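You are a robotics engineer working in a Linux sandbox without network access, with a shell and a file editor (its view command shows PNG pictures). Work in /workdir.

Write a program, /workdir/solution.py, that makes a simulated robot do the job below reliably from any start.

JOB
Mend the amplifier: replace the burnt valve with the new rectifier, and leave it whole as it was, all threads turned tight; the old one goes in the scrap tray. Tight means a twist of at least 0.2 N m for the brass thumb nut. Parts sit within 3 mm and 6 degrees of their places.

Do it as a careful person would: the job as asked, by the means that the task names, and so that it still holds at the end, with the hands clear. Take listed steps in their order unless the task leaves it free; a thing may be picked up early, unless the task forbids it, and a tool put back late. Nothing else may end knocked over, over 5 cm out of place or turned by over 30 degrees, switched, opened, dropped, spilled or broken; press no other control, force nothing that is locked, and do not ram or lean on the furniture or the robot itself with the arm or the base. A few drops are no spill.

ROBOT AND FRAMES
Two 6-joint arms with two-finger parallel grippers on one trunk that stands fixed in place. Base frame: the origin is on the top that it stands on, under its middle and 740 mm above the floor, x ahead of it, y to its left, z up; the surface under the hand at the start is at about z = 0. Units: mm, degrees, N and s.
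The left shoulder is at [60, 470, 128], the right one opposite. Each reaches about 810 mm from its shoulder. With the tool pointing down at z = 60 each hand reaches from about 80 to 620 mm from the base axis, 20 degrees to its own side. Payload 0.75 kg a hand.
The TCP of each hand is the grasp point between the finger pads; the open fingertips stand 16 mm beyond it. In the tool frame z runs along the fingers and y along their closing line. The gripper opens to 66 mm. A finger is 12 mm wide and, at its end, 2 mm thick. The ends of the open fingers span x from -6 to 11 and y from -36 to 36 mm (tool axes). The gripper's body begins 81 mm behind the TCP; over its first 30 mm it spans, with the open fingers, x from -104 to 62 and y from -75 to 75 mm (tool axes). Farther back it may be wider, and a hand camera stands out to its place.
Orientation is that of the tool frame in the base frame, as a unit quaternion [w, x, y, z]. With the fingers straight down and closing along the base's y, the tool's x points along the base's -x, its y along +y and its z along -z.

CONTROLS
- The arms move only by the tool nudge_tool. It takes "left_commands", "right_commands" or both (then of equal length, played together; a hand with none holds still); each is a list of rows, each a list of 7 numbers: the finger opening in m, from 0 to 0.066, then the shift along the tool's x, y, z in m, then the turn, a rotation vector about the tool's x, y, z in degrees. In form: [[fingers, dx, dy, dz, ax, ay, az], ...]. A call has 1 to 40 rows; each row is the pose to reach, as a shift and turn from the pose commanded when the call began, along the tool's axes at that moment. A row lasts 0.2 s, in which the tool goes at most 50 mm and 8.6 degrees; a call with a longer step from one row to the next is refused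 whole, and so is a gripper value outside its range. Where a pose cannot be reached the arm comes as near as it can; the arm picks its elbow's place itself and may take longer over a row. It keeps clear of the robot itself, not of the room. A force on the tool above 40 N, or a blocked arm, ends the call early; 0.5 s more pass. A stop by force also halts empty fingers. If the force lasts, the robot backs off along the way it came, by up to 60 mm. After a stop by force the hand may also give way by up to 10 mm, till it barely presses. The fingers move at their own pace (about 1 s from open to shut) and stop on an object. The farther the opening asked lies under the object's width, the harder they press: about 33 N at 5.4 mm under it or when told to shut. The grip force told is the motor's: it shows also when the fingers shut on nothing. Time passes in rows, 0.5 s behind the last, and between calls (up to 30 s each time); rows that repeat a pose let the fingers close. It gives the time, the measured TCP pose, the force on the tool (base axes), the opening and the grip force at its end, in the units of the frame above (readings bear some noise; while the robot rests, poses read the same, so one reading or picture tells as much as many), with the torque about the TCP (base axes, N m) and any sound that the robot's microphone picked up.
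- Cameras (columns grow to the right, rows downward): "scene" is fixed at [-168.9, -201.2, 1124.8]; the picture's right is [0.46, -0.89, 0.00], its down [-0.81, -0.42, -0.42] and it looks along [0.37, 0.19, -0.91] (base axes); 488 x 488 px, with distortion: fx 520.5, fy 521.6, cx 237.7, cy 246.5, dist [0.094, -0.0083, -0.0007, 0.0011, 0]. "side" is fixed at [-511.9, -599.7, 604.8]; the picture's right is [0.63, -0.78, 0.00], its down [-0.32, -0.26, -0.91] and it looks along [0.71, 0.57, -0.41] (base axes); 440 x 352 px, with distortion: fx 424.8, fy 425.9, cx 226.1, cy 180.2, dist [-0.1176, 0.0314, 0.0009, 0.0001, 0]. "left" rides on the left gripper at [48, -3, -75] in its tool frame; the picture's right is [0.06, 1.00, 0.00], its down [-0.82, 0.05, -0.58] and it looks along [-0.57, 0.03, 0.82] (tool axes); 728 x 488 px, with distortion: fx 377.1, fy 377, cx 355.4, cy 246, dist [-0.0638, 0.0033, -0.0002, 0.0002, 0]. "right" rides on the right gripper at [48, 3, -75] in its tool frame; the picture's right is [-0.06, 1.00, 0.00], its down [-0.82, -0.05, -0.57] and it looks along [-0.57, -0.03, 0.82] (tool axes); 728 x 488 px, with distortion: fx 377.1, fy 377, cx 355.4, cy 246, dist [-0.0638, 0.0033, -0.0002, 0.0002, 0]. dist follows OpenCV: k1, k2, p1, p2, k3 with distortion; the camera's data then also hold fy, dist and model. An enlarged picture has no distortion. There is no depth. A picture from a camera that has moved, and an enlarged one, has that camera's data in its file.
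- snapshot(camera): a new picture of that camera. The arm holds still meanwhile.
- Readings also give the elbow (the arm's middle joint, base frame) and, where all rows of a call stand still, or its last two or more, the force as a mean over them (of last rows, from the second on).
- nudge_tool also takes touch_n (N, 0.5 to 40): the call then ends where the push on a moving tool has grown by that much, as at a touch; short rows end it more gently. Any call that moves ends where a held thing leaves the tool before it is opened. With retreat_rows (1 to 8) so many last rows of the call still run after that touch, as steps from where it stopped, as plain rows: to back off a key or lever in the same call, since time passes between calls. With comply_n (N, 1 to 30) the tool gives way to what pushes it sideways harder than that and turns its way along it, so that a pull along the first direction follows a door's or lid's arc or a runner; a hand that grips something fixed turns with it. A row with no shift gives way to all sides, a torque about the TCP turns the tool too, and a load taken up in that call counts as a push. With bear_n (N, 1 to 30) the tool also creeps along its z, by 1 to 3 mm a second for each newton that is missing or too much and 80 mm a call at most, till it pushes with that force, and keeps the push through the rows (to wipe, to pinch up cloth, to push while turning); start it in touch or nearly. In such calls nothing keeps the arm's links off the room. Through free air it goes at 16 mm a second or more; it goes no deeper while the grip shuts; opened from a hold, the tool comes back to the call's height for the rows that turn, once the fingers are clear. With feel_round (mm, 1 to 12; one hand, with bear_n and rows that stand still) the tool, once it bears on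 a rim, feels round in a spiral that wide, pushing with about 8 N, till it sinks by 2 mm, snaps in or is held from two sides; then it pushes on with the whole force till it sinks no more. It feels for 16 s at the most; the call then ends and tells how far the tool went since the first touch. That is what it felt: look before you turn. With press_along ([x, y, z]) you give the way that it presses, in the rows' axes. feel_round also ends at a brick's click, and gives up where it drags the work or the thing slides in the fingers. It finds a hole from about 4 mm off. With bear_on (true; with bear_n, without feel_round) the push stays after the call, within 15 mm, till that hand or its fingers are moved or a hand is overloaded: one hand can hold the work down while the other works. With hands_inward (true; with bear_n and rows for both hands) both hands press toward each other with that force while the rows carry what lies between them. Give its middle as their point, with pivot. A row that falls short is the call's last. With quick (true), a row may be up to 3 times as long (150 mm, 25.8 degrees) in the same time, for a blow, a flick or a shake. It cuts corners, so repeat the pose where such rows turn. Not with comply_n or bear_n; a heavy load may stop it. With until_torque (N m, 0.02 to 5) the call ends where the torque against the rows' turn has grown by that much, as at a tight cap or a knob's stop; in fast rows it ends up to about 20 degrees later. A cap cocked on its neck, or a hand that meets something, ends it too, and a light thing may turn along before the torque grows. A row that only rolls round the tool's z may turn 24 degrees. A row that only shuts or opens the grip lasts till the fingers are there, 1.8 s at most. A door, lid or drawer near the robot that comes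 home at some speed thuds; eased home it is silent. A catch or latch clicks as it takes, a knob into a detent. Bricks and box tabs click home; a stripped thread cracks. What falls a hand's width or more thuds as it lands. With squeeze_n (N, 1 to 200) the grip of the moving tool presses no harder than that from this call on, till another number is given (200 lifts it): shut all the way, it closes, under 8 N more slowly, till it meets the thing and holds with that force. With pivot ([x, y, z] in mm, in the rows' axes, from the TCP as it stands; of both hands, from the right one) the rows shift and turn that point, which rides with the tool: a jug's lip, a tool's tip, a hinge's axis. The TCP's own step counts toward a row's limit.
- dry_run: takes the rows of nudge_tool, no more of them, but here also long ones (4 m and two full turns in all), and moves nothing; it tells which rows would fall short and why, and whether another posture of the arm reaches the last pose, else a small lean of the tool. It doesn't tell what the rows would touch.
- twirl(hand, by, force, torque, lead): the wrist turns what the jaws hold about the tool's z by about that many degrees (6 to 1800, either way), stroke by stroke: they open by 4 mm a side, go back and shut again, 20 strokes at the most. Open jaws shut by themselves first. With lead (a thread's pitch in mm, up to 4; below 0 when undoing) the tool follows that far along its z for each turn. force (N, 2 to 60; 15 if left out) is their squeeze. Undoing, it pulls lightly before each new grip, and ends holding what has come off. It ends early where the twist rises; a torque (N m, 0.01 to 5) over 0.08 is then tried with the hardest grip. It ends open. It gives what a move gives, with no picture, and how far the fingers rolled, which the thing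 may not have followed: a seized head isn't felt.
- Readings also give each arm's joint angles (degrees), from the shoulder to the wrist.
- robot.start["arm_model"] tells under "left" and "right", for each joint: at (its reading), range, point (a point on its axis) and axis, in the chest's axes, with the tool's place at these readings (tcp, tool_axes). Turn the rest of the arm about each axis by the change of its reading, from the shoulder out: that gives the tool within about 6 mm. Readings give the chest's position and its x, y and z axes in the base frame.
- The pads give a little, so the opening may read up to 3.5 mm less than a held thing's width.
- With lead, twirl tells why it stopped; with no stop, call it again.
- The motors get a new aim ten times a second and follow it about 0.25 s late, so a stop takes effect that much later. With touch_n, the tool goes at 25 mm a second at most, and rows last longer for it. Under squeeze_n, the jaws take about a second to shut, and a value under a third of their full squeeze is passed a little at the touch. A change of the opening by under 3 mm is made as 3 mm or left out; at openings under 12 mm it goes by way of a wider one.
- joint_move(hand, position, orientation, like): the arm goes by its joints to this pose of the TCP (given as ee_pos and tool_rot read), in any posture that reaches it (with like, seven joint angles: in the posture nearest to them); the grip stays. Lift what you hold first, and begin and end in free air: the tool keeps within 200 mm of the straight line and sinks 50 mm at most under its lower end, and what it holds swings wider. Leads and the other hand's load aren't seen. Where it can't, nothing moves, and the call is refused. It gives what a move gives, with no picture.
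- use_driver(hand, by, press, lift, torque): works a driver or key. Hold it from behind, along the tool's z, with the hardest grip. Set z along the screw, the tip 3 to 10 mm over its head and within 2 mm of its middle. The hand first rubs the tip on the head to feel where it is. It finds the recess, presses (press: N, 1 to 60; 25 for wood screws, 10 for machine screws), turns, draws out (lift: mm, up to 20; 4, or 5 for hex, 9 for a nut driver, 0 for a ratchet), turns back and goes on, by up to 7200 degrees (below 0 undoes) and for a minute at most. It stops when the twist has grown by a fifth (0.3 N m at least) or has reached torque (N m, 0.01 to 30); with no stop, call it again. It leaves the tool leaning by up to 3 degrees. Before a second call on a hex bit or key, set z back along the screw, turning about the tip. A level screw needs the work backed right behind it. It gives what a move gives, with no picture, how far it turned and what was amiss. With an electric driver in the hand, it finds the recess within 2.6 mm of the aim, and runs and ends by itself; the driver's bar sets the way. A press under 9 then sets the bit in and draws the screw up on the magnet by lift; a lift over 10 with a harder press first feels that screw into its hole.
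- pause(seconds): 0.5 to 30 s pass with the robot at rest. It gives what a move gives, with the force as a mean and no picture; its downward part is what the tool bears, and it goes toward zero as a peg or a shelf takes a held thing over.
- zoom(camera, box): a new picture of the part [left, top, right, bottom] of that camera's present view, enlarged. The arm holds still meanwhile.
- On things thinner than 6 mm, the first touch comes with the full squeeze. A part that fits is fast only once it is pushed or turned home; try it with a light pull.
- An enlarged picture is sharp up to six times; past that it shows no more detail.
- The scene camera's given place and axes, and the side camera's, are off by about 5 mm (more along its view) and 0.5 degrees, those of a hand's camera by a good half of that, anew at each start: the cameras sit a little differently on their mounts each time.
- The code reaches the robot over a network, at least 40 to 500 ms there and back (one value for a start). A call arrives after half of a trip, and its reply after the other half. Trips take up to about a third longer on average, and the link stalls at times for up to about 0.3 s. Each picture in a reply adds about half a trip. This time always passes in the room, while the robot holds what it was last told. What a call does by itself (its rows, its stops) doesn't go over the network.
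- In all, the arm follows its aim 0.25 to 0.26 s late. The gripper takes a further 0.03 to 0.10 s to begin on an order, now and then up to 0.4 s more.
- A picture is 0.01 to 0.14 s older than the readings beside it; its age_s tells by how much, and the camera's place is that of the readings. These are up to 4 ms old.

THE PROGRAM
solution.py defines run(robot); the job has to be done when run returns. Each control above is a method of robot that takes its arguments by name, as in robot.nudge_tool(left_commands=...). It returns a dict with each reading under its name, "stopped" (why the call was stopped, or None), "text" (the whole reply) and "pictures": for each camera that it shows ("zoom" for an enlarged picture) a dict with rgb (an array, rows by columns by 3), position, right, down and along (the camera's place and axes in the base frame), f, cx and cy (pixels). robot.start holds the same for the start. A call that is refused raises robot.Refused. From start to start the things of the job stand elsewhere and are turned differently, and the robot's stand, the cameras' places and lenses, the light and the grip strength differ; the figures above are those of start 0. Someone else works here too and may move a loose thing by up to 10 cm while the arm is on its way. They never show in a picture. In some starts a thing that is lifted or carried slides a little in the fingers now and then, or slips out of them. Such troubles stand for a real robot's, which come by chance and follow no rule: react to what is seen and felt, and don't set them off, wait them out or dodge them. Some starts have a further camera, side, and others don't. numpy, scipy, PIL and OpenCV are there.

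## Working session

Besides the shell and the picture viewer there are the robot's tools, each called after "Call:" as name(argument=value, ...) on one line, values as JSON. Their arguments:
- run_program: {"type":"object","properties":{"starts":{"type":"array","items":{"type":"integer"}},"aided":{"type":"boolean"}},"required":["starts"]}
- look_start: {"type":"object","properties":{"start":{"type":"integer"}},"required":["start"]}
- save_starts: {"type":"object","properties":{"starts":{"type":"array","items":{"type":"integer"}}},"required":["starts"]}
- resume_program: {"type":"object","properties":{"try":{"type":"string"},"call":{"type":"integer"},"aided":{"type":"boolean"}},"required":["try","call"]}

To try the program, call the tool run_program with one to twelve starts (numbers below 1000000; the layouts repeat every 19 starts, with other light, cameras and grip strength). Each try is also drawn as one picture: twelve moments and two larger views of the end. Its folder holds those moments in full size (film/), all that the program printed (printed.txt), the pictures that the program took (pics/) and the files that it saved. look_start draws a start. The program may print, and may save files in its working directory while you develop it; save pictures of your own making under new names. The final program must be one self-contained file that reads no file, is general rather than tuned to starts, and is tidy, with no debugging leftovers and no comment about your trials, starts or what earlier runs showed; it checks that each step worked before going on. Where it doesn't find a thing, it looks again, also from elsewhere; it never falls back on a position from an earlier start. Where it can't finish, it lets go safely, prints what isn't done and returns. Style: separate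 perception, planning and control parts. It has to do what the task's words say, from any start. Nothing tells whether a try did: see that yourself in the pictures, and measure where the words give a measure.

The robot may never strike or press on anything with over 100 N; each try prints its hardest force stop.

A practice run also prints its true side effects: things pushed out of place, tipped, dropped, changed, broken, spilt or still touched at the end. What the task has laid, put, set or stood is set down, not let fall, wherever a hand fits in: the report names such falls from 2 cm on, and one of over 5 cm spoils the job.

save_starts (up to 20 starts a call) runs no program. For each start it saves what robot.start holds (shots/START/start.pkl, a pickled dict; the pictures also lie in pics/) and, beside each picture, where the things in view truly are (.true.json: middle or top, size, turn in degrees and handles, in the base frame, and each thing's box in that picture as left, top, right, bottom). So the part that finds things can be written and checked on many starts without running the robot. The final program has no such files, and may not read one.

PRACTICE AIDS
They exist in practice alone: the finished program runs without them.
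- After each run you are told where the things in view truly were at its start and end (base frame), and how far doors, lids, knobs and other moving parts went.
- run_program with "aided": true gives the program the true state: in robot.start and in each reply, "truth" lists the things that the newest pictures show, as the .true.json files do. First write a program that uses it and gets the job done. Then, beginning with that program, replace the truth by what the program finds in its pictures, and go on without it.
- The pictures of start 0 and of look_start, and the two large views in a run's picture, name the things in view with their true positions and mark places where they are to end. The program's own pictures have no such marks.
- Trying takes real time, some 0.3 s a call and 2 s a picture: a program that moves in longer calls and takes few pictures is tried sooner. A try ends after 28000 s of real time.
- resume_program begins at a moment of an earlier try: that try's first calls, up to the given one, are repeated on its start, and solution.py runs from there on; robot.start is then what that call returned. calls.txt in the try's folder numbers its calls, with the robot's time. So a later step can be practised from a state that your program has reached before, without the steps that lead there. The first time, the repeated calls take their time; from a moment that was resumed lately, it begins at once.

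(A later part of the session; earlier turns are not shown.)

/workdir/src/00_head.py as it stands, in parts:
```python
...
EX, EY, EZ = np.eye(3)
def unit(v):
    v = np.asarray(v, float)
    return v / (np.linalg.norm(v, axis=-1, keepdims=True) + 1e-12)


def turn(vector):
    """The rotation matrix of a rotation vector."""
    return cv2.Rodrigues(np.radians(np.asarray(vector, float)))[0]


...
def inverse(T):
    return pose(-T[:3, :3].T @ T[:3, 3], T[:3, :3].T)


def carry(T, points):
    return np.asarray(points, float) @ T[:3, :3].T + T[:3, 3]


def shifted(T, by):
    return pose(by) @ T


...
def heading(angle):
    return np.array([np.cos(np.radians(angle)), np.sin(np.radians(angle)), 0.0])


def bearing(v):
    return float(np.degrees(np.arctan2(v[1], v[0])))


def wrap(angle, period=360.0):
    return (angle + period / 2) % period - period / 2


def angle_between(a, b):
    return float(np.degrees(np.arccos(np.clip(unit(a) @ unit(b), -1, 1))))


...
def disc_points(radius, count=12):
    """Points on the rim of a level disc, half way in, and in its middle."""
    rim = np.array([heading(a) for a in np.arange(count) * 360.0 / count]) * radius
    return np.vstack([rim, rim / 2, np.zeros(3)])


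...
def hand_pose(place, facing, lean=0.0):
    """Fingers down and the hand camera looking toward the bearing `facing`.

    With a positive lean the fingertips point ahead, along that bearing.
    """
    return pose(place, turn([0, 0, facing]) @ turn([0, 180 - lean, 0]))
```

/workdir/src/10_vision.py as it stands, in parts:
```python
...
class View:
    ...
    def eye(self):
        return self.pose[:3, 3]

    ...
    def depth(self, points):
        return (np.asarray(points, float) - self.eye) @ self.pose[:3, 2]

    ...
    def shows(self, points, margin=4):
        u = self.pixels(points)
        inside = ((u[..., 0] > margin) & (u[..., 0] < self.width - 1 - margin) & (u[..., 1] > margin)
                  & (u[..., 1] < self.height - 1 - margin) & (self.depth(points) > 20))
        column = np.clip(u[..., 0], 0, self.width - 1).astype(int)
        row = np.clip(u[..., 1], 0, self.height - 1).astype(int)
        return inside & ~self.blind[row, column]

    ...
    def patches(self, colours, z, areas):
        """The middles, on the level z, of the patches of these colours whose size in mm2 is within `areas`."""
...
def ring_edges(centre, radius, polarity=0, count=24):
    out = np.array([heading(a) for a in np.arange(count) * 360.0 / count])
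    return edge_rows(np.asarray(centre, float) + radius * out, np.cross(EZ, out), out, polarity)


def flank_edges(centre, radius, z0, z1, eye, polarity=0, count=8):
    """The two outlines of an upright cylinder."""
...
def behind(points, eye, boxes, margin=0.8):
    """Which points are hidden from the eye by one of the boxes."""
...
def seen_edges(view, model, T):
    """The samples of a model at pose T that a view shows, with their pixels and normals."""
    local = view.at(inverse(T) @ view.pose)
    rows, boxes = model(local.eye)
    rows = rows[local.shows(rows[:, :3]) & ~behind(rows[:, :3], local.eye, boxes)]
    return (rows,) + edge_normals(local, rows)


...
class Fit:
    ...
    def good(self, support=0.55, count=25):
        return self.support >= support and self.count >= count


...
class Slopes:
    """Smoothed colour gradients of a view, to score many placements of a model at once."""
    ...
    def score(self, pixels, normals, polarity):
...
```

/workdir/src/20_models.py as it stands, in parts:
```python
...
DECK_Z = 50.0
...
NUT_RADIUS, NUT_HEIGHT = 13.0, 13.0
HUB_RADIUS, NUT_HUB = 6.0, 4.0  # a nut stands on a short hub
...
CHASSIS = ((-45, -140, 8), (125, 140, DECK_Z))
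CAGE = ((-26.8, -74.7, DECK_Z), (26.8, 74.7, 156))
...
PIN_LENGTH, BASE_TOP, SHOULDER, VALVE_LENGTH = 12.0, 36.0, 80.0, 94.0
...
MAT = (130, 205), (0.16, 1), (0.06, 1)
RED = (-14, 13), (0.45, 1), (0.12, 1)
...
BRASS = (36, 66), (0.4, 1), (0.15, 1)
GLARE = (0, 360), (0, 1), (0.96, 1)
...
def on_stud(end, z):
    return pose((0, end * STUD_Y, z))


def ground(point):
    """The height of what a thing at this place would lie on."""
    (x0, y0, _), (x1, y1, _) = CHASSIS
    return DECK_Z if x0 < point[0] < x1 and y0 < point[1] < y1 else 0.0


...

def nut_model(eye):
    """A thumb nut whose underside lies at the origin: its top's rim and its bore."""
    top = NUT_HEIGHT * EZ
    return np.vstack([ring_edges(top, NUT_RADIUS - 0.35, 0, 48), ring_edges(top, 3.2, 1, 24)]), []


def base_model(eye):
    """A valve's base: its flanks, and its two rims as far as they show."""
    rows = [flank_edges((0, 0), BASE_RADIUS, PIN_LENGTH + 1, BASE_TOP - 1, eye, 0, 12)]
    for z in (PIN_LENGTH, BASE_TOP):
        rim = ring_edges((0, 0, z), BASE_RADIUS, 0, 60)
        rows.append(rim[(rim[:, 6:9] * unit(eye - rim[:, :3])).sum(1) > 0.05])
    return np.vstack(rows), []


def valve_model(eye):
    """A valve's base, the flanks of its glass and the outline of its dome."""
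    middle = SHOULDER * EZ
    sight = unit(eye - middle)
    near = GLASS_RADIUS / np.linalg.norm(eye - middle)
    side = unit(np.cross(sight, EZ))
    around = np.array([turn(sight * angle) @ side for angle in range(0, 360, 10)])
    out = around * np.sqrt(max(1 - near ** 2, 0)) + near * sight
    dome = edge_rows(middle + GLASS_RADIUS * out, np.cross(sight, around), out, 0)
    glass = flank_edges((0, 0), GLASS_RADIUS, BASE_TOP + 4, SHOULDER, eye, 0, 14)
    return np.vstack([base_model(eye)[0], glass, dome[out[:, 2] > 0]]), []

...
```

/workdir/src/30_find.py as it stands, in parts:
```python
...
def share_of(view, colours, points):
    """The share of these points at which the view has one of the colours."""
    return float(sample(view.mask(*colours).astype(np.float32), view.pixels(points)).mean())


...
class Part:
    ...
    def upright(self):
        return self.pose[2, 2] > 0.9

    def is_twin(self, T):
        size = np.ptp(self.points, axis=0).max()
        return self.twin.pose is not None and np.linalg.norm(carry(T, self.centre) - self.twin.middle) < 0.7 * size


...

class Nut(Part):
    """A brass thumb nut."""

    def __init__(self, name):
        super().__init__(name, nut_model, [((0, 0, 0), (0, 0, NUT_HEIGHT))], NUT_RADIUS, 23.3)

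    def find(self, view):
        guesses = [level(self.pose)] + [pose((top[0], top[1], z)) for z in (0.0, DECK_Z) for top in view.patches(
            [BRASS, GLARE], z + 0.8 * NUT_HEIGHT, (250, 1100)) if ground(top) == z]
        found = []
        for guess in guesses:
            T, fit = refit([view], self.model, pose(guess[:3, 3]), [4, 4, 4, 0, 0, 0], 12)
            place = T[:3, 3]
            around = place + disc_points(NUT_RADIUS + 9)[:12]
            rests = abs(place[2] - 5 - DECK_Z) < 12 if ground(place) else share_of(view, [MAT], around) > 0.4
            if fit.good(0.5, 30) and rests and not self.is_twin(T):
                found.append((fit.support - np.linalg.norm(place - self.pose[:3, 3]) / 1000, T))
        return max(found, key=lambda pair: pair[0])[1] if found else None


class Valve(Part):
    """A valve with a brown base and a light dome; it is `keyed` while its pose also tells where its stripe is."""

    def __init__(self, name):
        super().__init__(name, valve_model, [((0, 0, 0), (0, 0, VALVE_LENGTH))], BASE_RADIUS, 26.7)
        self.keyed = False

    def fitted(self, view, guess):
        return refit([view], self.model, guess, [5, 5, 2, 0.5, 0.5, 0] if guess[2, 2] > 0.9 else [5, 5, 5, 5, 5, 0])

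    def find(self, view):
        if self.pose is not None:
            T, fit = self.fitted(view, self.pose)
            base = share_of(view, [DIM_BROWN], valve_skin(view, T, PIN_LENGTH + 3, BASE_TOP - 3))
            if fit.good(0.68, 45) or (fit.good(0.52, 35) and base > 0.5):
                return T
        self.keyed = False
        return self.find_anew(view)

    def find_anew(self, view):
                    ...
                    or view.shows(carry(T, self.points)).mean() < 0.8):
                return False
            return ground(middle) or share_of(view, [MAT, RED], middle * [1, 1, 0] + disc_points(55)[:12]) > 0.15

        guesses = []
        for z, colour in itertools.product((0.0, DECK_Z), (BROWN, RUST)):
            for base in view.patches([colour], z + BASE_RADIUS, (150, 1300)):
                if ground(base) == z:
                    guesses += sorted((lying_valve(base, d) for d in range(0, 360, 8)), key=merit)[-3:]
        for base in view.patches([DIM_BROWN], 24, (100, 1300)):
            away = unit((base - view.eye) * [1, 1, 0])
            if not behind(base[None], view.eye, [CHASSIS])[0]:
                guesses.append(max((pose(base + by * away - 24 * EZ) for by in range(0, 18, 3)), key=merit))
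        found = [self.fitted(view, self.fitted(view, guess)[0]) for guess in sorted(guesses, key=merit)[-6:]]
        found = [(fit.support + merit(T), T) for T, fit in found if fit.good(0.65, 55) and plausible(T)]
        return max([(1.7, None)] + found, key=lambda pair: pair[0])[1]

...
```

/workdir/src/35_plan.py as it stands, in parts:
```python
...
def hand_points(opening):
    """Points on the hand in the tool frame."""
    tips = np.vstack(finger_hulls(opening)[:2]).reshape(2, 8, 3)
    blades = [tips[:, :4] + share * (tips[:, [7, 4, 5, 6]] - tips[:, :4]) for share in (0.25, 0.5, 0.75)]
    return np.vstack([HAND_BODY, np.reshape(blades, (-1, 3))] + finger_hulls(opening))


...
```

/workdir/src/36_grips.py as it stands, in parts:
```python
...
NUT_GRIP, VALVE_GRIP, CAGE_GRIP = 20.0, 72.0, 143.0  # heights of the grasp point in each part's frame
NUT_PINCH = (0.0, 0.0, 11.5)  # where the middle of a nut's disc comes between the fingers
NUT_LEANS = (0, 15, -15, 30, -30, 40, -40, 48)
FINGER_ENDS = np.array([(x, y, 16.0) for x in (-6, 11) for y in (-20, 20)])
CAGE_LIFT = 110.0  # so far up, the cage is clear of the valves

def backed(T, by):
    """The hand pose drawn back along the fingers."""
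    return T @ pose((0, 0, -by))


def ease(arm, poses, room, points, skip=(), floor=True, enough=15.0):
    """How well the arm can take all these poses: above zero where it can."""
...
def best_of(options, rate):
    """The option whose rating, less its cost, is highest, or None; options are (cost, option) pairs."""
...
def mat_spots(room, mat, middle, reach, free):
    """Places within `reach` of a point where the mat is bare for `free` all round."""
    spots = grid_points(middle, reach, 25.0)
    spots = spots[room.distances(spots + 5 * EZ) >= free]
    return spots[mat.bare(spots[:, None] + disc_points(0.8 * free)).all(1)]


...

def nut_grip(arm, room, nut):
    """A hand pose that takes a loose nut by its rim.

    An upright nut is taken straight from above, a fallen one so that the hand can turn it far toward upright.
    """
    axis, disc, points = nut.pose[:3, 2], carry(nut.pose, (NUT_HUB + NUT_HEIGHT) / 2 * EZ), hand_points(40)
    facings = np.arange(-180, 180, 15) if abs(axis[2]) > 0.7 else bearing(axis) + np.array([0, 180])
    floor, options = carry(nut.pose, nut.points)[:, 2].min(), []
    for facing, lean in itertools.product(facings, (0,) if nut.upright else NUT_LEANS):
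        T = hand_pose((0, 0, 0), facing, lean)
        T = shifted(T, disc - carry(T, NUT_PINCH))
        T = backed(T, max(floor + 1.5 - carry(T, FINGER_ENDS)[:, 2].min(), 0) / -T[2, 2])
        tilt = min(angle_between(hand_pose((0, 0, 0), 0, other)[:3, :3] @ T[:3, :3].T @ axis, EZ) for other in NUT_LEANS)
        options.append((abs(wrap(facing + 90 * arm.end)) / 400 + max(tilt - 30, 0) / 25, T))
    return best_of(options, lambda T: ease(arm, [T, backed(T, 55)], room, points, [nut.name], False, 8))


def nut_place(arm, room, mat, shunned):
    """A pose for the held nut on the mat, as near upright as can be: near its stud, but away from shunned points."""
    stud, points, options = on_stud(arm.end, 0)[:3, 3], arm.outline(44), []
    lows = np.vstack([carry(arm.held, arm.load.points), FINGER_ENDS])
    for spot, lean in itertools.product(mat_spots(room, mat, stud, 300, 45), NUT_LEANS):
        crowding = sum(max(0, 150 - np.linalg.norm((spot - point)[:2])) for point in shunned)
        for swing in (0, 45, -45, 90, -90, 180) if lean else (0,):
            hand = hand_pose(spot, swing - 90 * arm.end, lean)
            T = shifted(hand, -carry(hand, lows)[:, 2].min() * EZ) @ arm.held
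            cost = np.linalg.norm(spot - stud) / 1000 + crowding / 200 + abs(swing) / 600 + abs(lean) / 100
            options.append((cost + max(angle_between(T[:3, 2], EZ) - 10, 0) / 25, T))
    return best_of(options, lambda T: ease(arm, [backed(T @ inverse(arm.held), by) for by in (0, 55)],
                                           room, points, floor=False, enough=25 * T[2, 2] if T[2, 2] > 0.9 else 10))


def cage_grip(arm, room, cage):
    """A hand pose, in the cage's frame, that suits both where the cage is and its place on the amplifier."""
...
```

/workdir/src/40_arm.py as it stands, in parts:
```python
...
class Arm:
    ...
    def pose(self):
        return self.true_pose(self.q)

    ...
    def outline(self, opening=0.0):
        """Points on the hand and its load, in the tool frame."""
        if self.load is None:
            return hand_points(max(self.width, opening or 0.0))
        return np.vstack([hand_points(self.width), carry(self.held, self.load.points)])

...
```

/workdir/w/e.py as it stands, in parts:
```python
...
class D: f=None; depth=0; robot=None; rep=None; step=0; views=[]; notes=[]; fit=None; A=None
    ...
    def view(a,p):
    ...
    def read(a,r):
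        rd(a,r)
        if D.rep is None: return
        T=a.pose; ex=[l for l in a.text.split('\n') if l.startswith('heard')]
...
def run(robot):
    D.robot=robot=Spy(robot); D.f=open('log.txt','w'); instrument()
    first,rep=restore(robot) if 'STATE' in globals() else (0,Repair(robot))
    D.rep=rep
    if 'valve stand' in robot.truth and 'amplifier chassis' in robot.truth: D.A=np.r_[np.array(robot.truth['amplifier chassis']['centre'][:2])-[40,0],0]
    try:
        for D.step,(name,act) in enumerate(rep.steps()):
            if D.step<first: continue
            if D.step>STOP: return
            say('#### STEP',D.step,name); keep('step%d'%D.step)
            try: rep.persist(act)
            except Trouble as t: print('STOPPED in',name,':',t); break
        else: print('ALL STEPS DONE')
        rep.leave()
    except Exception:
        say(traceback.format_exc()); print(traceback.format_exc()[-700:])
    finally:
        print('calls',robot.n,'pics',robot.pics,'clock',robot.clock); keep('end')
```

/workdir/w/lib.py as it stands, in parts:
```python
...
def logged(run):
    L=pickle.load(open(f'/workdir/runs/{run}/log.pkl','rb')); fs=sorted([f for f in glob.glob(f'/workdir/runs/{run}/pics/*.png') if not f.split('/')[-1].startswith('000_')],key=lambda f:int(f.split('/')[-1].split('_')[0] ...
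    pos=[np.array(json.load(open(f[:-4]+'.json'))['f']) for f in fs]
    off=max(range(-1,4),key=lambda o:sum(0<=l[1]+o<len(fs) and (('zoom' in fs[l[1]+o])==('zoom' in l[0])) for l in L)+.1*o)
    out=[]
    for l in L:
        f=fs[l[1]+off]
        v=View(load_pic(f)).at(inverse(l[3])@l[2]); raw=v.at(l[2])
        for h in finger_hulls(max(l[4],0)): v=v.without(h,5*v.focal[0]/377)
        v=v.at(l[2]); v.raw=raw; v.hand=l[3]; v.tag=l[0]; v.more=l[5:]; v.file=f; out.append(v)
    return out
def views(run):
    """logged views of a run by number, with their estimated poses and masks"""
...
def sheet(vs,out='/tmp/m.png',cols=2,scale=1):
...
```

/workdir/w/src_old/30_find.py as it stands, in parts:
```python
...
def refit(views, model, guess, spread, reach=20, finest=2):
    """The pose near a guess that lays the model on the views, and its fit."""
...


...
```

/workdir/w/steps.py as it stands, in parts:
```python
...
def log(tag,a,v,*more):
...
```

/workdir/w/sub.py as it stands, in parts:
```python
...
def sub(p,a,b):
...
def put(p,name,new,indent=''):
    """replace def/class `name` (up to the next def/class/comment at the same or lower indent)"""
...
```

```bash
cd /workdir && grep "TELL\|TROUBLE\|=nut_\|=touch\|gf 3" runs/031_start60/log.txt | grep -v "^ *[0-9]* *[0-9]*  \. " | cut -c1-200
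```

```text
  47   270   . l [ -0.3 111.6  78.6] z [ 0.4 -0.1] f-105.0 F [ 0.7 -0.3  0.8] Tz 0.00 w 22.6 gf 32.9 
  48   271   . l [ -0.4 111.9  90.7] z [ 0.4 -0. ] f-105.1 F [-0.5 -0.7 -4.2] Tz 0.11 w 22.6 gf 32.7 
  49   272 =nut_place L   ([ 71.6 332.5   7.5],[ 103.1 -279.7   12.3]) -> T([-25.1 212.2   0.1] b14.5 z[0.5 0.  1. ])  
  50   276   . l [-27.9 210.8  50.6] z [ 0.1 -0.3] f-89.9 F [-0.1 -0.9  2.5] Tz -0.07 w 22.6 gf 32.9 
  52   278   . l [-23.5 211.7  32.4] z [0.2 0.3] f-89.8 F [-0.9 -0.5  3.1] Tz 0.08 w 22.6 gf 32.8 
  53   279   . l [-23.5 212.2  26.6] z [0.2 0.3] f-89.7 F [ 1.  -0.7  2.6] Tz -0.05 w 22.6 gf 33.4 
  54   280   . l [-25.5 211.6  24.2] z [0.1 0.5] f-90.1 F [ 1.4 -0.6  3.4] Tz -0.11 w 22.6 gf 32.8 
  55   280   . l [-25.4 211.2  22. ] z [0.2 0.3] f-89.8 F [ 1.8 -0.4  2.5] Tz -0.04 w 22.6 gf 33.1 
  56   281   . l [-25.1 210.6  20. ] z [0.2 0.3] f-89.9 F [ 0.1 -0.6  4.4] Tz 0.11 w 22.6 gf 32.9 
  57   282   . l [-25.1 210.7  19.9] z [0.2 0.3] f-90.1 F [-0.9  2.4 15. ] Tz 0.05 w 22.6 gf 32.9 
  58   283   . l [-25.1 210.7  19.8] z [0.2 0.2] f-90.0 F [-1.4  5.7 22.4] Tz -0.02 w 22.6 gf 33.1 
  58   283  =touch_down -> -0.87  
  59   284   . l [-25.2 210.5  19.8] z [0.3 0.3] f-90.0 F [-0.1  4.9  3.5] Tz 0.07 w 22.6 gf 32.9 
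  64   289 TELL before est T([-24.9 211.6   0.4] b0.0 z[0. 0. 1.]) true [-25. 211.   7.] 23.0 0
  64   289 =nut_grip L  left thumb nut -> T([-34.4 206.1  22. ] b30.0 z[31.9 18.4 -0.8])  
  72   301 . l [-33.2 208.1  51. ] z [32.1 18.7] f-150.4 F [-0.2 -0.2 -4.9] Tz -0.03 w 24.1 gf 33.1 
  72   301 =nut_place L   ([ 71.6 332.5   7.5],[ 103.1 -279.7   12.3]) -> T([-53.5 183.5  13. ] b-41.5 z[-40.4 -40.5  -0. ])  
  73   307   . l [-52.2 185.8 112.3] z [-30.3 -29.9] f-135.4 F [ 3.5 -4.1 -0.6] Tz -0.04 w 24.1 gf 32.6 
  74   308   . l [-51.1 186.6  53.5] z [-30.5 -30.1] f-134.7 F [1.3 0.5 2.4] Tz -0.01 w 24.1 gf 33.0 
  76   309   . l [-49.5 186.   36.3] z [-30.2 -30.2] f-135.1 F [ 1.3 -1.9  3.5] Tz -0.09 w 24.1 gf 32.8 
  77   310   . l [-50.  187.3  29.9] z [-30.1 -30.2] f-135.3 F [ 0.3 -1.5  3.7] Tz -0.07 w 24.1 gf 33.5 
  78   311   . l [-49.9 187.6  27.3] z [-30.1 -30. ] f-134.4 F [-2.6  3.7  2.4] Tz -0.03 w 24.1 gf 32.9 
  79   312   . l [-49.1 187.   26.6] z [-29.9 -30.2] f-134.6 F [1.9 0.9 2.8] Tz -0.08 w 24.1 gf 33.1 
  80   313   . l [-48.9 186.9  23.9] z [-29.8 -30.2] f-134.5 F [1.7 0.8 3.2] Tz -0.07 w 24.1 gf 32.7 
  81   313   . l [-49.1 186.7  23.6] z [-29.9 -30.4] f-134.3 F [2.1 1.8 6.8] Tz 0.02 w 24.1 gf 32.8 
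  82   314   . l [-50.3 187.2  21.2] z [-30.3 -30.2] f-134.8 F [2.5 1.2 4.7] Tz -0.01 w 23.5 gf 32.2 
  83   315   . l [-50.3 187.   20. ] z [-30.1 -30.2] f-135.2 F [1.1 3.8 9.6] Tz 0.02 w 22.6 gf 32.5 
  83   315  =touch_down -> -4.23  
  84   316   . l [-50.5 186.7  20.1] z [-30.2 -30.2] f-134.9 F [-1.3  0.9 -1.4] Tz -0.02 w 22.6 gf 33.3 
  89   321 TELL after est T([-53.8 183.6  13. ] b-41.5 z[-40.4 -40.5  -0. ]) true [-61. 175.  12.] -44.0 90
  98   333 TELL before est T([-65.6 170.4  12. ] b-44.9 z[40.5 40.6  0. ]) true [-61. 175.  12.] -44.0 90
  98   333 =nut_grip L  left thumb nut -> T([-63.6 172.3  22. ] b45.1 z[20.2 20.3 -0.9])  
 110   346 . l [-63.8 171.9  49.3] z [20.4 19.6] f-135.0 F [-1.1  1.  -5.5] Tz -0.01 w 22.6 gf 32.4 
 110   346 =nut_place L   ([ 71.6 332.5   7.5],[ 103.1 -279.7   12.3]) -> T([-94.6 106.6   2.7] b44.8 z[ 8.5 -8.5  1. ])  cpu8
 111   358   . l [-84.4 116.  109.5] z [ 33.1 -24.6] f-60.1 F [-1.2 -6.  -1.2] Tz 0.05 w 22.6 gf 33.0 
 112   360   . l [-99.9 110.3  50.2] z [ 30.2 -30.4] f-44.4 F [ 0.3 -2.   3.4] Tz 0.07 w 22.6 gf 33.1 
 114   361   . l [-100.1  110.7   32.6] z [ 30.2 -30.1] f-44.9 F [-1.3 -1.5  3.3] Tz 0.07 w 22.6 gf 32.8 
 115   362   . l [-100.8  111.    26.6] z [ 30.1 -30.1] f-45.1 F [ 0.5 -1.6  2.9] Tz 0.08 w 22.6 gf 33.2 
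 116   363   . l [-100.5  111.6   24. ] z [ 30.  -30.4] f-44.8 F [-1.5 -0.7  3. ] Tz 0.05 w 22.6 gf 33.3 
 117   364   . l [-100.7  111.4   22.6] z [ 29.9 -30.4] f-45.5 F [0.5 3.2 2.8] Tz 0.06 w 22.6 gf 32.8 
 118   365   . l [-100.9  111.3   21.1] z [ 29.9 -30.3] f-45.6 F [0.9 5.1 3.2] Tz 0.07 w 22.6 gf 33.0 
 119   366   . l [-100.9  110.7   18.6] z [ 29.9 -30.4] f-44.7 F [-0.1 -0.7  4.5] Tz -0.02 w 22.6 gf 32.6 
 120   366   . l [-100.6  110.    18.5] z [ 30.  -30.6] f-44.7 F [-2.1  2.3  9.7] Tz 0.06 w 22.6 gf 33.3 
 120   366  =touch_down -> -1.69  
 121   368   . l [-101.3  109.7   18.7] z [ 29.8 -30.8] f-44.9 F [-1.6 -2.1 -2.6] Tz 0.13 w 22.6 gf 33.4 
 122   369   . l [-101.6  109.8   18.6] z [ 29.7 -30.8] f-45.3 F [ 0.2 -0.2 -1.9] Tz -0.05 w 23.5 gf 3.3 
 126   372 TELL after est T([-95.2 104.6   2.7] b44.8 z[ 8.5 -8.5  1. ]) true [-95. 104.   7.] -23.0 180
 135   385 TELL before est T([-95.  104.   13.5] b0.0 z[ 0. -0. -1.]) true [-95. 104.   7.] -23.0 180
 135   385 =nut_grip L  left thumb nut -> T([-103.8  119.3   20.9] b120.0 z[ 21.3 -36.9  -0.7])  
 143   396  !! TROUBLE the fingers have missed the left thumb nut
```

```bash
cd /workdir && grep -A22 "135   385 =nut_grip" runs/031_start60/log.txt | cut -c1-150; cat > /tmp/a.py <<'E'
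exec(open('/workdir/w/lib.py').read())
V=views('031_start60')
print([(l['no'],l['call'],int(l['f'])) for l in V.L])
z=[V[l['no']] for l in V.L if l['f']>450]; sheet(z,cols=4,scale=.42)
E
OMP_NUM_THREADS=1 python3 /tmp/a.py
```

```text
 135   385 =nut_grip L  left thumb nut -> T([-103.8  119.3   20.9] b120.0 z[ 21.3 -36.9  -0.7])  
 135   385 >travel  L T([-124.3  154.7   57.7] b120.0 z[ 21.3 -36.9  -0.7]) 44
 136   390  . l [-115.7  148.4   64.1] z [ 24.  -35.1] f-66.6 F [-2.  -4.9 -2.3] Tz 0.02 w 44.1 gf 0.1 
 137   391  . l [-124.5  154.    58.8] z [ 21.2 -37.1] f-59.3 F [-1.9 -4.5 -1.4] Tz 0.05 w 44.1 gf 0.1 
 138   391 pic 23 left 
 138   391 sight L True 0.63/200 moved [ 0.4 -0.5 -0.2 -0.1  0.   0.1]
 139   391 pic 24 left zoom
 140   393 . l [-112.1  133.5   34. ] z [ 21.2 -37. ] f-60.0 F [-0.1  5.   1.5] Tz 0.06 w 40.0 gf 0.1 
 140   393 >close_in  L T([-103.8  119.3   20.9] b120.0 z[ 21.3 -36.9  -0.7]) 18
 140   393  >settle L T([-110.5  130.9   32.9] b120.0 z[ 21.3 -36.9  -0.7]) within=0.80
 141   394   . l [-110.9  131.4   31.8] z [ 21.3 -36.8] f-60.2 F [1.8 4.6 1.9] Tz -0.06 w 40.0 gf 0.0 
 141   394  =settle -> 0.68  
 142   395  . l [-104.3  119.    20. ] z [ 21.5 -36.5] f-60.1 F [-0.2  5.2  1.6] Tz 0.05 w 40.0 gf 0.0 
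 142   395 >grasp  L left thumb nut
 143   396  . l [-104.2  117.9   20.1] z [ 21.2 -36.6] f-60.3 F [-0.9  0.9 -0.8] Tz 0.03 w 0.0 gf 25.6 
 143   396  !! TROUBLE the fingers have missed the left thumb nut
 143   396 Traceback (most recent call last):
  File "solution.py", line 2592, in run
    try: experiment(rep)
         ~~~~~~~~~~^^^^^
  File "solution.py", line 2580, in experiment
    s.travel(arm,backed(g,55),44); s.sight(arm); arm.look_closely(nut.middle,25); arm.move(backed(g,20),opening=40); s.close_in(arm,g,18); s.grasp(arm
                                                                                                                                           ~~~~~~~^^^^
[(1, 51, 377), (2, 64, 377), (3, 66, 377), (4, 67, 1377), (5, 75, 377), (6, 89, 377), (7, 91, 377), (8, 92, 2172), (9, 94, 377), (10, 95, 2196), (11, 97, 377), (12, 98, 1773), (13, 100, 377), (14, 101, 1336), (15, 113, 377), (16, 126, 377), (17, 128, 377), (18, 129, 2200), (19, 131, 377), (20, 132, 2198), (21, 134, 377), (22, 135, 1770), (23, 138, 377), (24, 139, 1420)]
```

View /tmp/m.png

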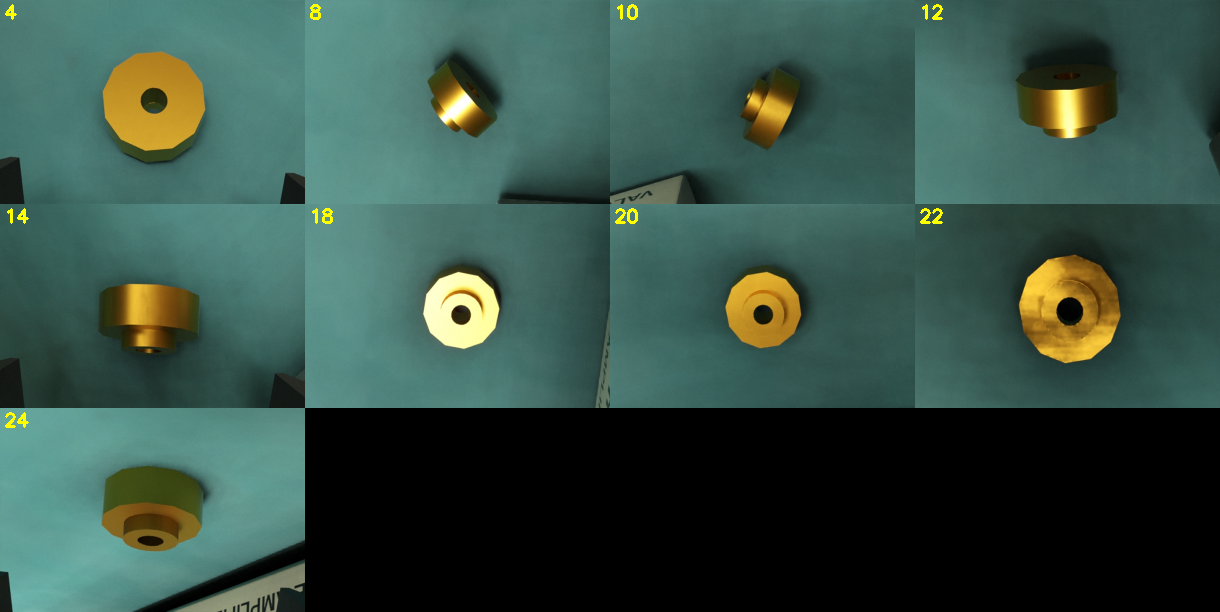

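```bash
cd /workdir && python3 - <<'E'
exec(open('/workdir/w/sub.py').read())
put('36_grips.py','nut_grip','''
def nut_grip(arm, room, nut):
    """A hand pose that takes a loose nut by its rim.

    An upright nut is taken straight from above, a fallen one so that the hand can turn it far toward upright.
    """
    axis, disc, points = nut.pose[:3, 2], carry(nut.pose, (NUT_HUB + NUT_HEIGHT) / 2 * EZ), hand_points(40)
    facings = np.arange(-180, 180, 15) if abs(axis[2]) > 0.7 else bearing(axis) + np.array([0, 180])
    floor, options = carry(nut.pose, nut.points)[:, 2].min(), []
    for facing, lean in itertools.product(facings, (0,) if nut.upright else NUT_LEANS):
        T = hand_pose((0, 0, 0), facing, lean)
        T = shifted(T, disc - carry(T, (0 if nut.upright else 4, 0, 11.5)))
        T = shifted(T, max(floor + 1.5 - carry(T, points)[:, 2].min(), 0) * EZ)
        tilt = min(angle_between(carry(hand_pose((0, 0, 0), 0, end), axis @ T[:3, :3]), EZ) for end in NUT_LEANS)
        options.append((abs(wrap(facing + 90 * arm.end)) / 400 + max(tilt - 30, 0) / 25, T))
    return best_of(options, lambda T: ease(arm, [T, backed(T, 55)], room, points, [nut.name], False, 8))
''')
put('36_grips.py','nut_place','''
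def nut_place(arm, room, mat, shunned):
    """A pose for the held nut on the mat, as near upright as can be: near its stud, but away from shunned points."""
    stud, points, hands = on_stud(arm.end, 0)[:3, 3], arm.outline(44), []
    for lean in NUT_LEANS:
        for swing in (0, 45, -45, 90, -90, 180) if lean else (0,):
            hand = hand_pose((0, 0, 0), swing - 90 * arm.end, lean)
            T = shifted(hand, -carry(hand, points)[:, 2].min() * EZ) @ arm.held
            hands.append((abs(swing) / 600 + abs(lean) / 200 + max(angle_between(T[:3, 2], EZ) - 10, 0) / 25, T))
    options = []
    for spot in mat_spots(room, mat, stud, 300, 45):
        crowding = sum(max(0, 150 - np.linalg.norm((spot - point)[:2])) for point in shunned)
        options += [(cost + np.linalg.norm(spot - stud) / 1000 + crowding / 200, shifted(T, spot)) for cost, T in hands]
    return best_of(options, lambda T: ease(arm, [backed(T @ inverse(arm.held), by) for by in (0, 55)], room, points,
                                           floor=False, enough=25 if arm.held[2, 2] < -0.9 else 8))
''')
sub('36_grips.py','''NUT_PINCH = (0.0, 0.0, 11.5)  # where the middle of a nut's disc comes between the fingers
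''','')
sub('36_grips.py','''FINGER_ENDS = np.array([(x, y, 16.0) for x in (-6, 11) for y in (-20, 20)])
''','')
put('20_models.py','nut_model','''
def nut_model(eye):
    """A thumb nut whose hub stands at the origin: from above its top's rim and its bore, else all of it."""
    if unit(eye)[2] < 0.6:
        return whole_nut_model(eye)
    top = NUT_HEIGHT * EZ
    return np.vstack([ring_edges(top, NUT_RADIUS - 0.35, 0, 48), ring_edges(top, 3.2, 1, 24)]), []


def whole_nut_model(eye):
    rows = []
    for radius, z0, z1, count in ((NUT_RADIUS - 0.35, NUT_HUB, NUT_HEIGHT, 36), (HUB_RADIUS, 0, NUT_HUB, 20)):
        rows.append(flank_edges((0, 0), radius, z0 + 0.5, z1 - 0.5, eye, 0, int((z1 - z0) * np.hypot(*unit(eye)[:2]))))
        for z, end in ((z0, -1), (z1, 1)):
            ring = ring_edges(z * EZ, radius, 0, count)
            sight = unit(eye - ring[:, :3])
            face = end * sight[:, 2] > 0.1 and_root
            rows.append(ring[face | ((ring[:, 6:9] * sight).sum(1) > 0.2)])
    if abs(unit(eye)[2]) > 0.4:
        rows.append(ring_edges(NUT_HEIGHT * (eye[2] > 0) * EZ, 3.2, 1, 24))
    rows = np.vstack(rows)
    sight = eye - rows[:, :3]
    crossing = rows[:, :2] + sight[:, :2] * ((NUT_HUB - rows[:, 2]) / sight[:, 2])[:, None]
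    hidden = (eye[2] > NUT_HUB) & (np.linalg.norm(crossing, axis=1) < NUT_RADIUS - 1)
    return rows[~hidden | (rows[:, 2] > NUT_HUB)], []
'''.replace('''            face = end * sight[:, 2] > 0.1 and_root
            rows.append(ring[face | ((ring[:, 6:9] * sight).sum(1) > 0.2)])''','''            facing = (ring[:, 6:9] * sight).sum(1) > 0.2
            rows.append(ring[facing | ((end * sight[:, 2] > 0.1) & (radius > HUB_RADIUS or end < 0))])'''))
put('30_find.py','Nut','''
class Nut(Part):
    """A brass thumb nut.  It may lie on its hub, on its top or on its rim."""

    def __init__(self, name):
        super().__init__(name, nut_model, [((0, 0, 0), (0, 0, NUT_HEIGHT))], NUT_RADIUS, 23.3)

    def find(self, view):
        if self.upright and not self.lost:
            T, fit = refit([view], self.model, pose(self.pose[:3, 3]), [4, 4, 4, 0, 0, 0], 12)
            if fit.good(0.72, 30) and self.rests(view, T):
                return T
        places = [self.middle] + [place for z in (0.0, DECK_Z) for place in view.patches(
            [BRASS, GLARE], z + 9, (150, 1100)) if ground(place) == z]
        slopes, found = Slopes(view, 1.5), []

        def merit(T):
            rows, pixels, normals = seen_edges(view, whole_nut_model, T)
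            return slopes.score(pixels, normals, rows[:, 9]) if len(rows) > 30 else -1.0

        for place in places:
            foot = np.r_[place[:2], ground(place)]
            on_rim = [lying_pose(foot + NUT_RADIUS * EZ, heading(a), 8) for a in range(0, 360, 15)]
            for guess in [pose(foot), pose(foot + NUT_HEIGHT * EZ, turn(180 * EX))] + sorted(on_rim, key=merit)[-4:]:
                spread = [4, 4, 3, 0, 0, 0] if abs(guess[2, 2]) > 0.5 else [4, 2, 4, 0, 8, 0]
                T, fit = refit([view], whole_nut_model, guess, spread, 12)
                if fit.good(0.5, 30) and self.rests(view, T) and not self.is_twin(T):
                    found.append((fit.support - np.linalg.norm(T[:3, 3] - self.pose[:3, 3]) / 1000, T))
        return max(found, key=lambda pair: pair[0])[1] if found else None

    def rests(self, view, T):
        """Whether brass shows at a pose, and that lies on the amplifier's deck, on the mat or in the tray."""
        middle = carry(T, self.centre)
        if share_of(view, [BRASS, GLARE], carry(T, disc_points(10) + 9 * EZ)) < 0.4:
            return False
        if ground(middle):
            return abs(middle[2] - 12 - DECK_Z) < 12
        return share_of(view, [MAT, RED], middle * [1, 1, 0] + disc_points(NUT_RADIUS + 12)[:12]) > 0.4
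''')
put('30_find.py','lying_valve','''
def lying_pose(point, axis, along):
    """The pose of a round thing that lies along an axis, with its point at the height `along` there."""
    side = unit(np.cross(axis, EZ))
    return pose(point - along * axis, np.c_[side, np.cross(axis, side), axis])


def lying_valve(base, direction):
    """The pose of a valve that lies with the middle of its base there and its dome toward a bearing."""
    return lying_pose(base, unit(heading(direction) - 0.03 * EZ), (PIN_LENGTH + BASE_TOP) / 2)
''')
E
cat > w/tn.py <<'E'
exec(open('/workdir/w/lib.py').read())
import re,collections
res=collections.Counter(); bad=[]
for run in sorted(sum((glob.glob('/workdir/runs/'+g) for g in sys.argv[1:]),[])):
    name=run.split('/')[-1]; V=views(name); txt=open(run+'/log.txt').read()
    items=[(int(n),s) for s,n in re.findall(r'=spot  (left|right) thumb nut pic(\d+)',txt)] or [(l['no'],'left') for l in V.L if l['f']<450 and not l['load']]
    for no,s in items[:40]:
        v=V[no]; t=v.l['truth']; A=np.r_[np.array(t['amplifier chassis']['centre'][:2])-[40,0],0]; tr=t['nut+1' if s=='left' else 'nut-1']; c=np.array(tr['centre'])-A
        vis=v.shows(c+disc_points(14)).all() and not behind(c[None],v.eye,[CHASSIS,CAGE])[0]
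        for lost in (False,True):
            if not lost and (tr['tilt']>10 and tr['tilt']<170): continue
            n=Nut('n'); n.twin=Nut('t'); n.twin.pose=v.l['parts'][('right' if s=='left' else 'left')+' thumb nut']; n.lost=lost
            n.pose=pose(c+([40,-50,60] if lost else [1.5,-1,-6.5])); T=n.find(v)
            if T is None: k='none' if vis else 'ok-none'; e=''
            else:
                e=(carry(T,n.centre)-c).round(1); ti=angle_between(T[:3,2],EZ)
                k='ok' if np.linalg.norm(e)<4 and abs(ti-tr['tilt'])<20 else 'state' if np.linalg.norm(e)<8 else 'WRONG'; e=(e,round(ti),round(bearing(T[:3,2])))
            d=v.depth(c); res[(tr['tilt']//45,'near' if d<200 else 'far',lost,k)]+=1
            if k in('none','state','WRONG') or (tr['tilt']//45 in(1,2) and k=='ok' and no%4==0): print(name,no,'d%d'%d,lost,k,e,tr['tilt'],tr['yaw'])
for k,v in sorted(res.items()): print(k,v)
E
OMP_NUM_THREADS=1 python3 w/tn.py '031*' '025_start63' '025_start5[89]'
```

```text
025_start63 82 d310 True none  90 106.0
025_start63 84 d305 True ok (array([ 0.8, -0.2,  0.1]), 90, 17) 90 106.0
025_start63 88 d357 True none  90 106.0
025_start63 89 d270 True state (array([ 4.4,  1.1, -0.1]), 90, -163) 90 106.0
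025_start63 92 d284 True ok (array([ 0.5,  0.2, -0.4]), 90, 15) 90 106.0
025_start63 93 d303 True none  90 106.0
025_start63 94 d313 True none  90 106.0
025_start63 98 d270 True none  90 106.0
025_start63 101 d293 True state (array([ 4.2,  1.4, -0.1]), 90, -164) 90 106.0
025_start63 102 d141 True none  90 106.0
025_start63 104 d334 True ok (array([3.6, 0.3, 0.3]), 90, -166) 90 106.0
025_start63 106 d301 True state (array([4.2, 0.9, 0.2]), 90, -164) 90 106.0
025_start63 107 d321 True state (array([ 7.5, -2.4,  0.1]), 90, -173) 90 106.0
025_start63 108 d388 True none  90 106.0
025_start63 110 d271 True none  90 106.0
025_start63 111 d146 True none  90 106.0
025_start63 112 d314 True ok (array([-0.4, -0.4,  0.6]), 90, 12) 90 102.0
(0, 'near', False, 'ok') 13
(0, 'near', True, 'ok') 13
(2, 'far', True, 'none') 7
(2, 'far', True, 'ok') 10
(2, 'far', True, 'ok-none') 10
(2, 'far', True, 'state') 4
(2, 'near', True, 'none') 2
(2, 'near', True, 'ok-none') 3
```

```bash
cd /workdir && wc -l src/* && ls runs | tail -20
```

```text
   142 src/00_head.py
   353 src/10_vision.py
   188 src/20_models.py
   285 src/30_find.py
   170 src/35_plan.py
   234 src/36_grips.py
   299 src/40_arm.py
   219 src/50_bench.py
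   563 src/60_job.py
  2453 total
023_start26
023_start33
024_start38
024_start39
024_start45
024_start52
025_start57
025_start58
025_start59
025_start60
025_start61
025_start62
025_start63
025_start71
026_start60
027_start60
028_start60
029_start60
030_start60
031_start60
```

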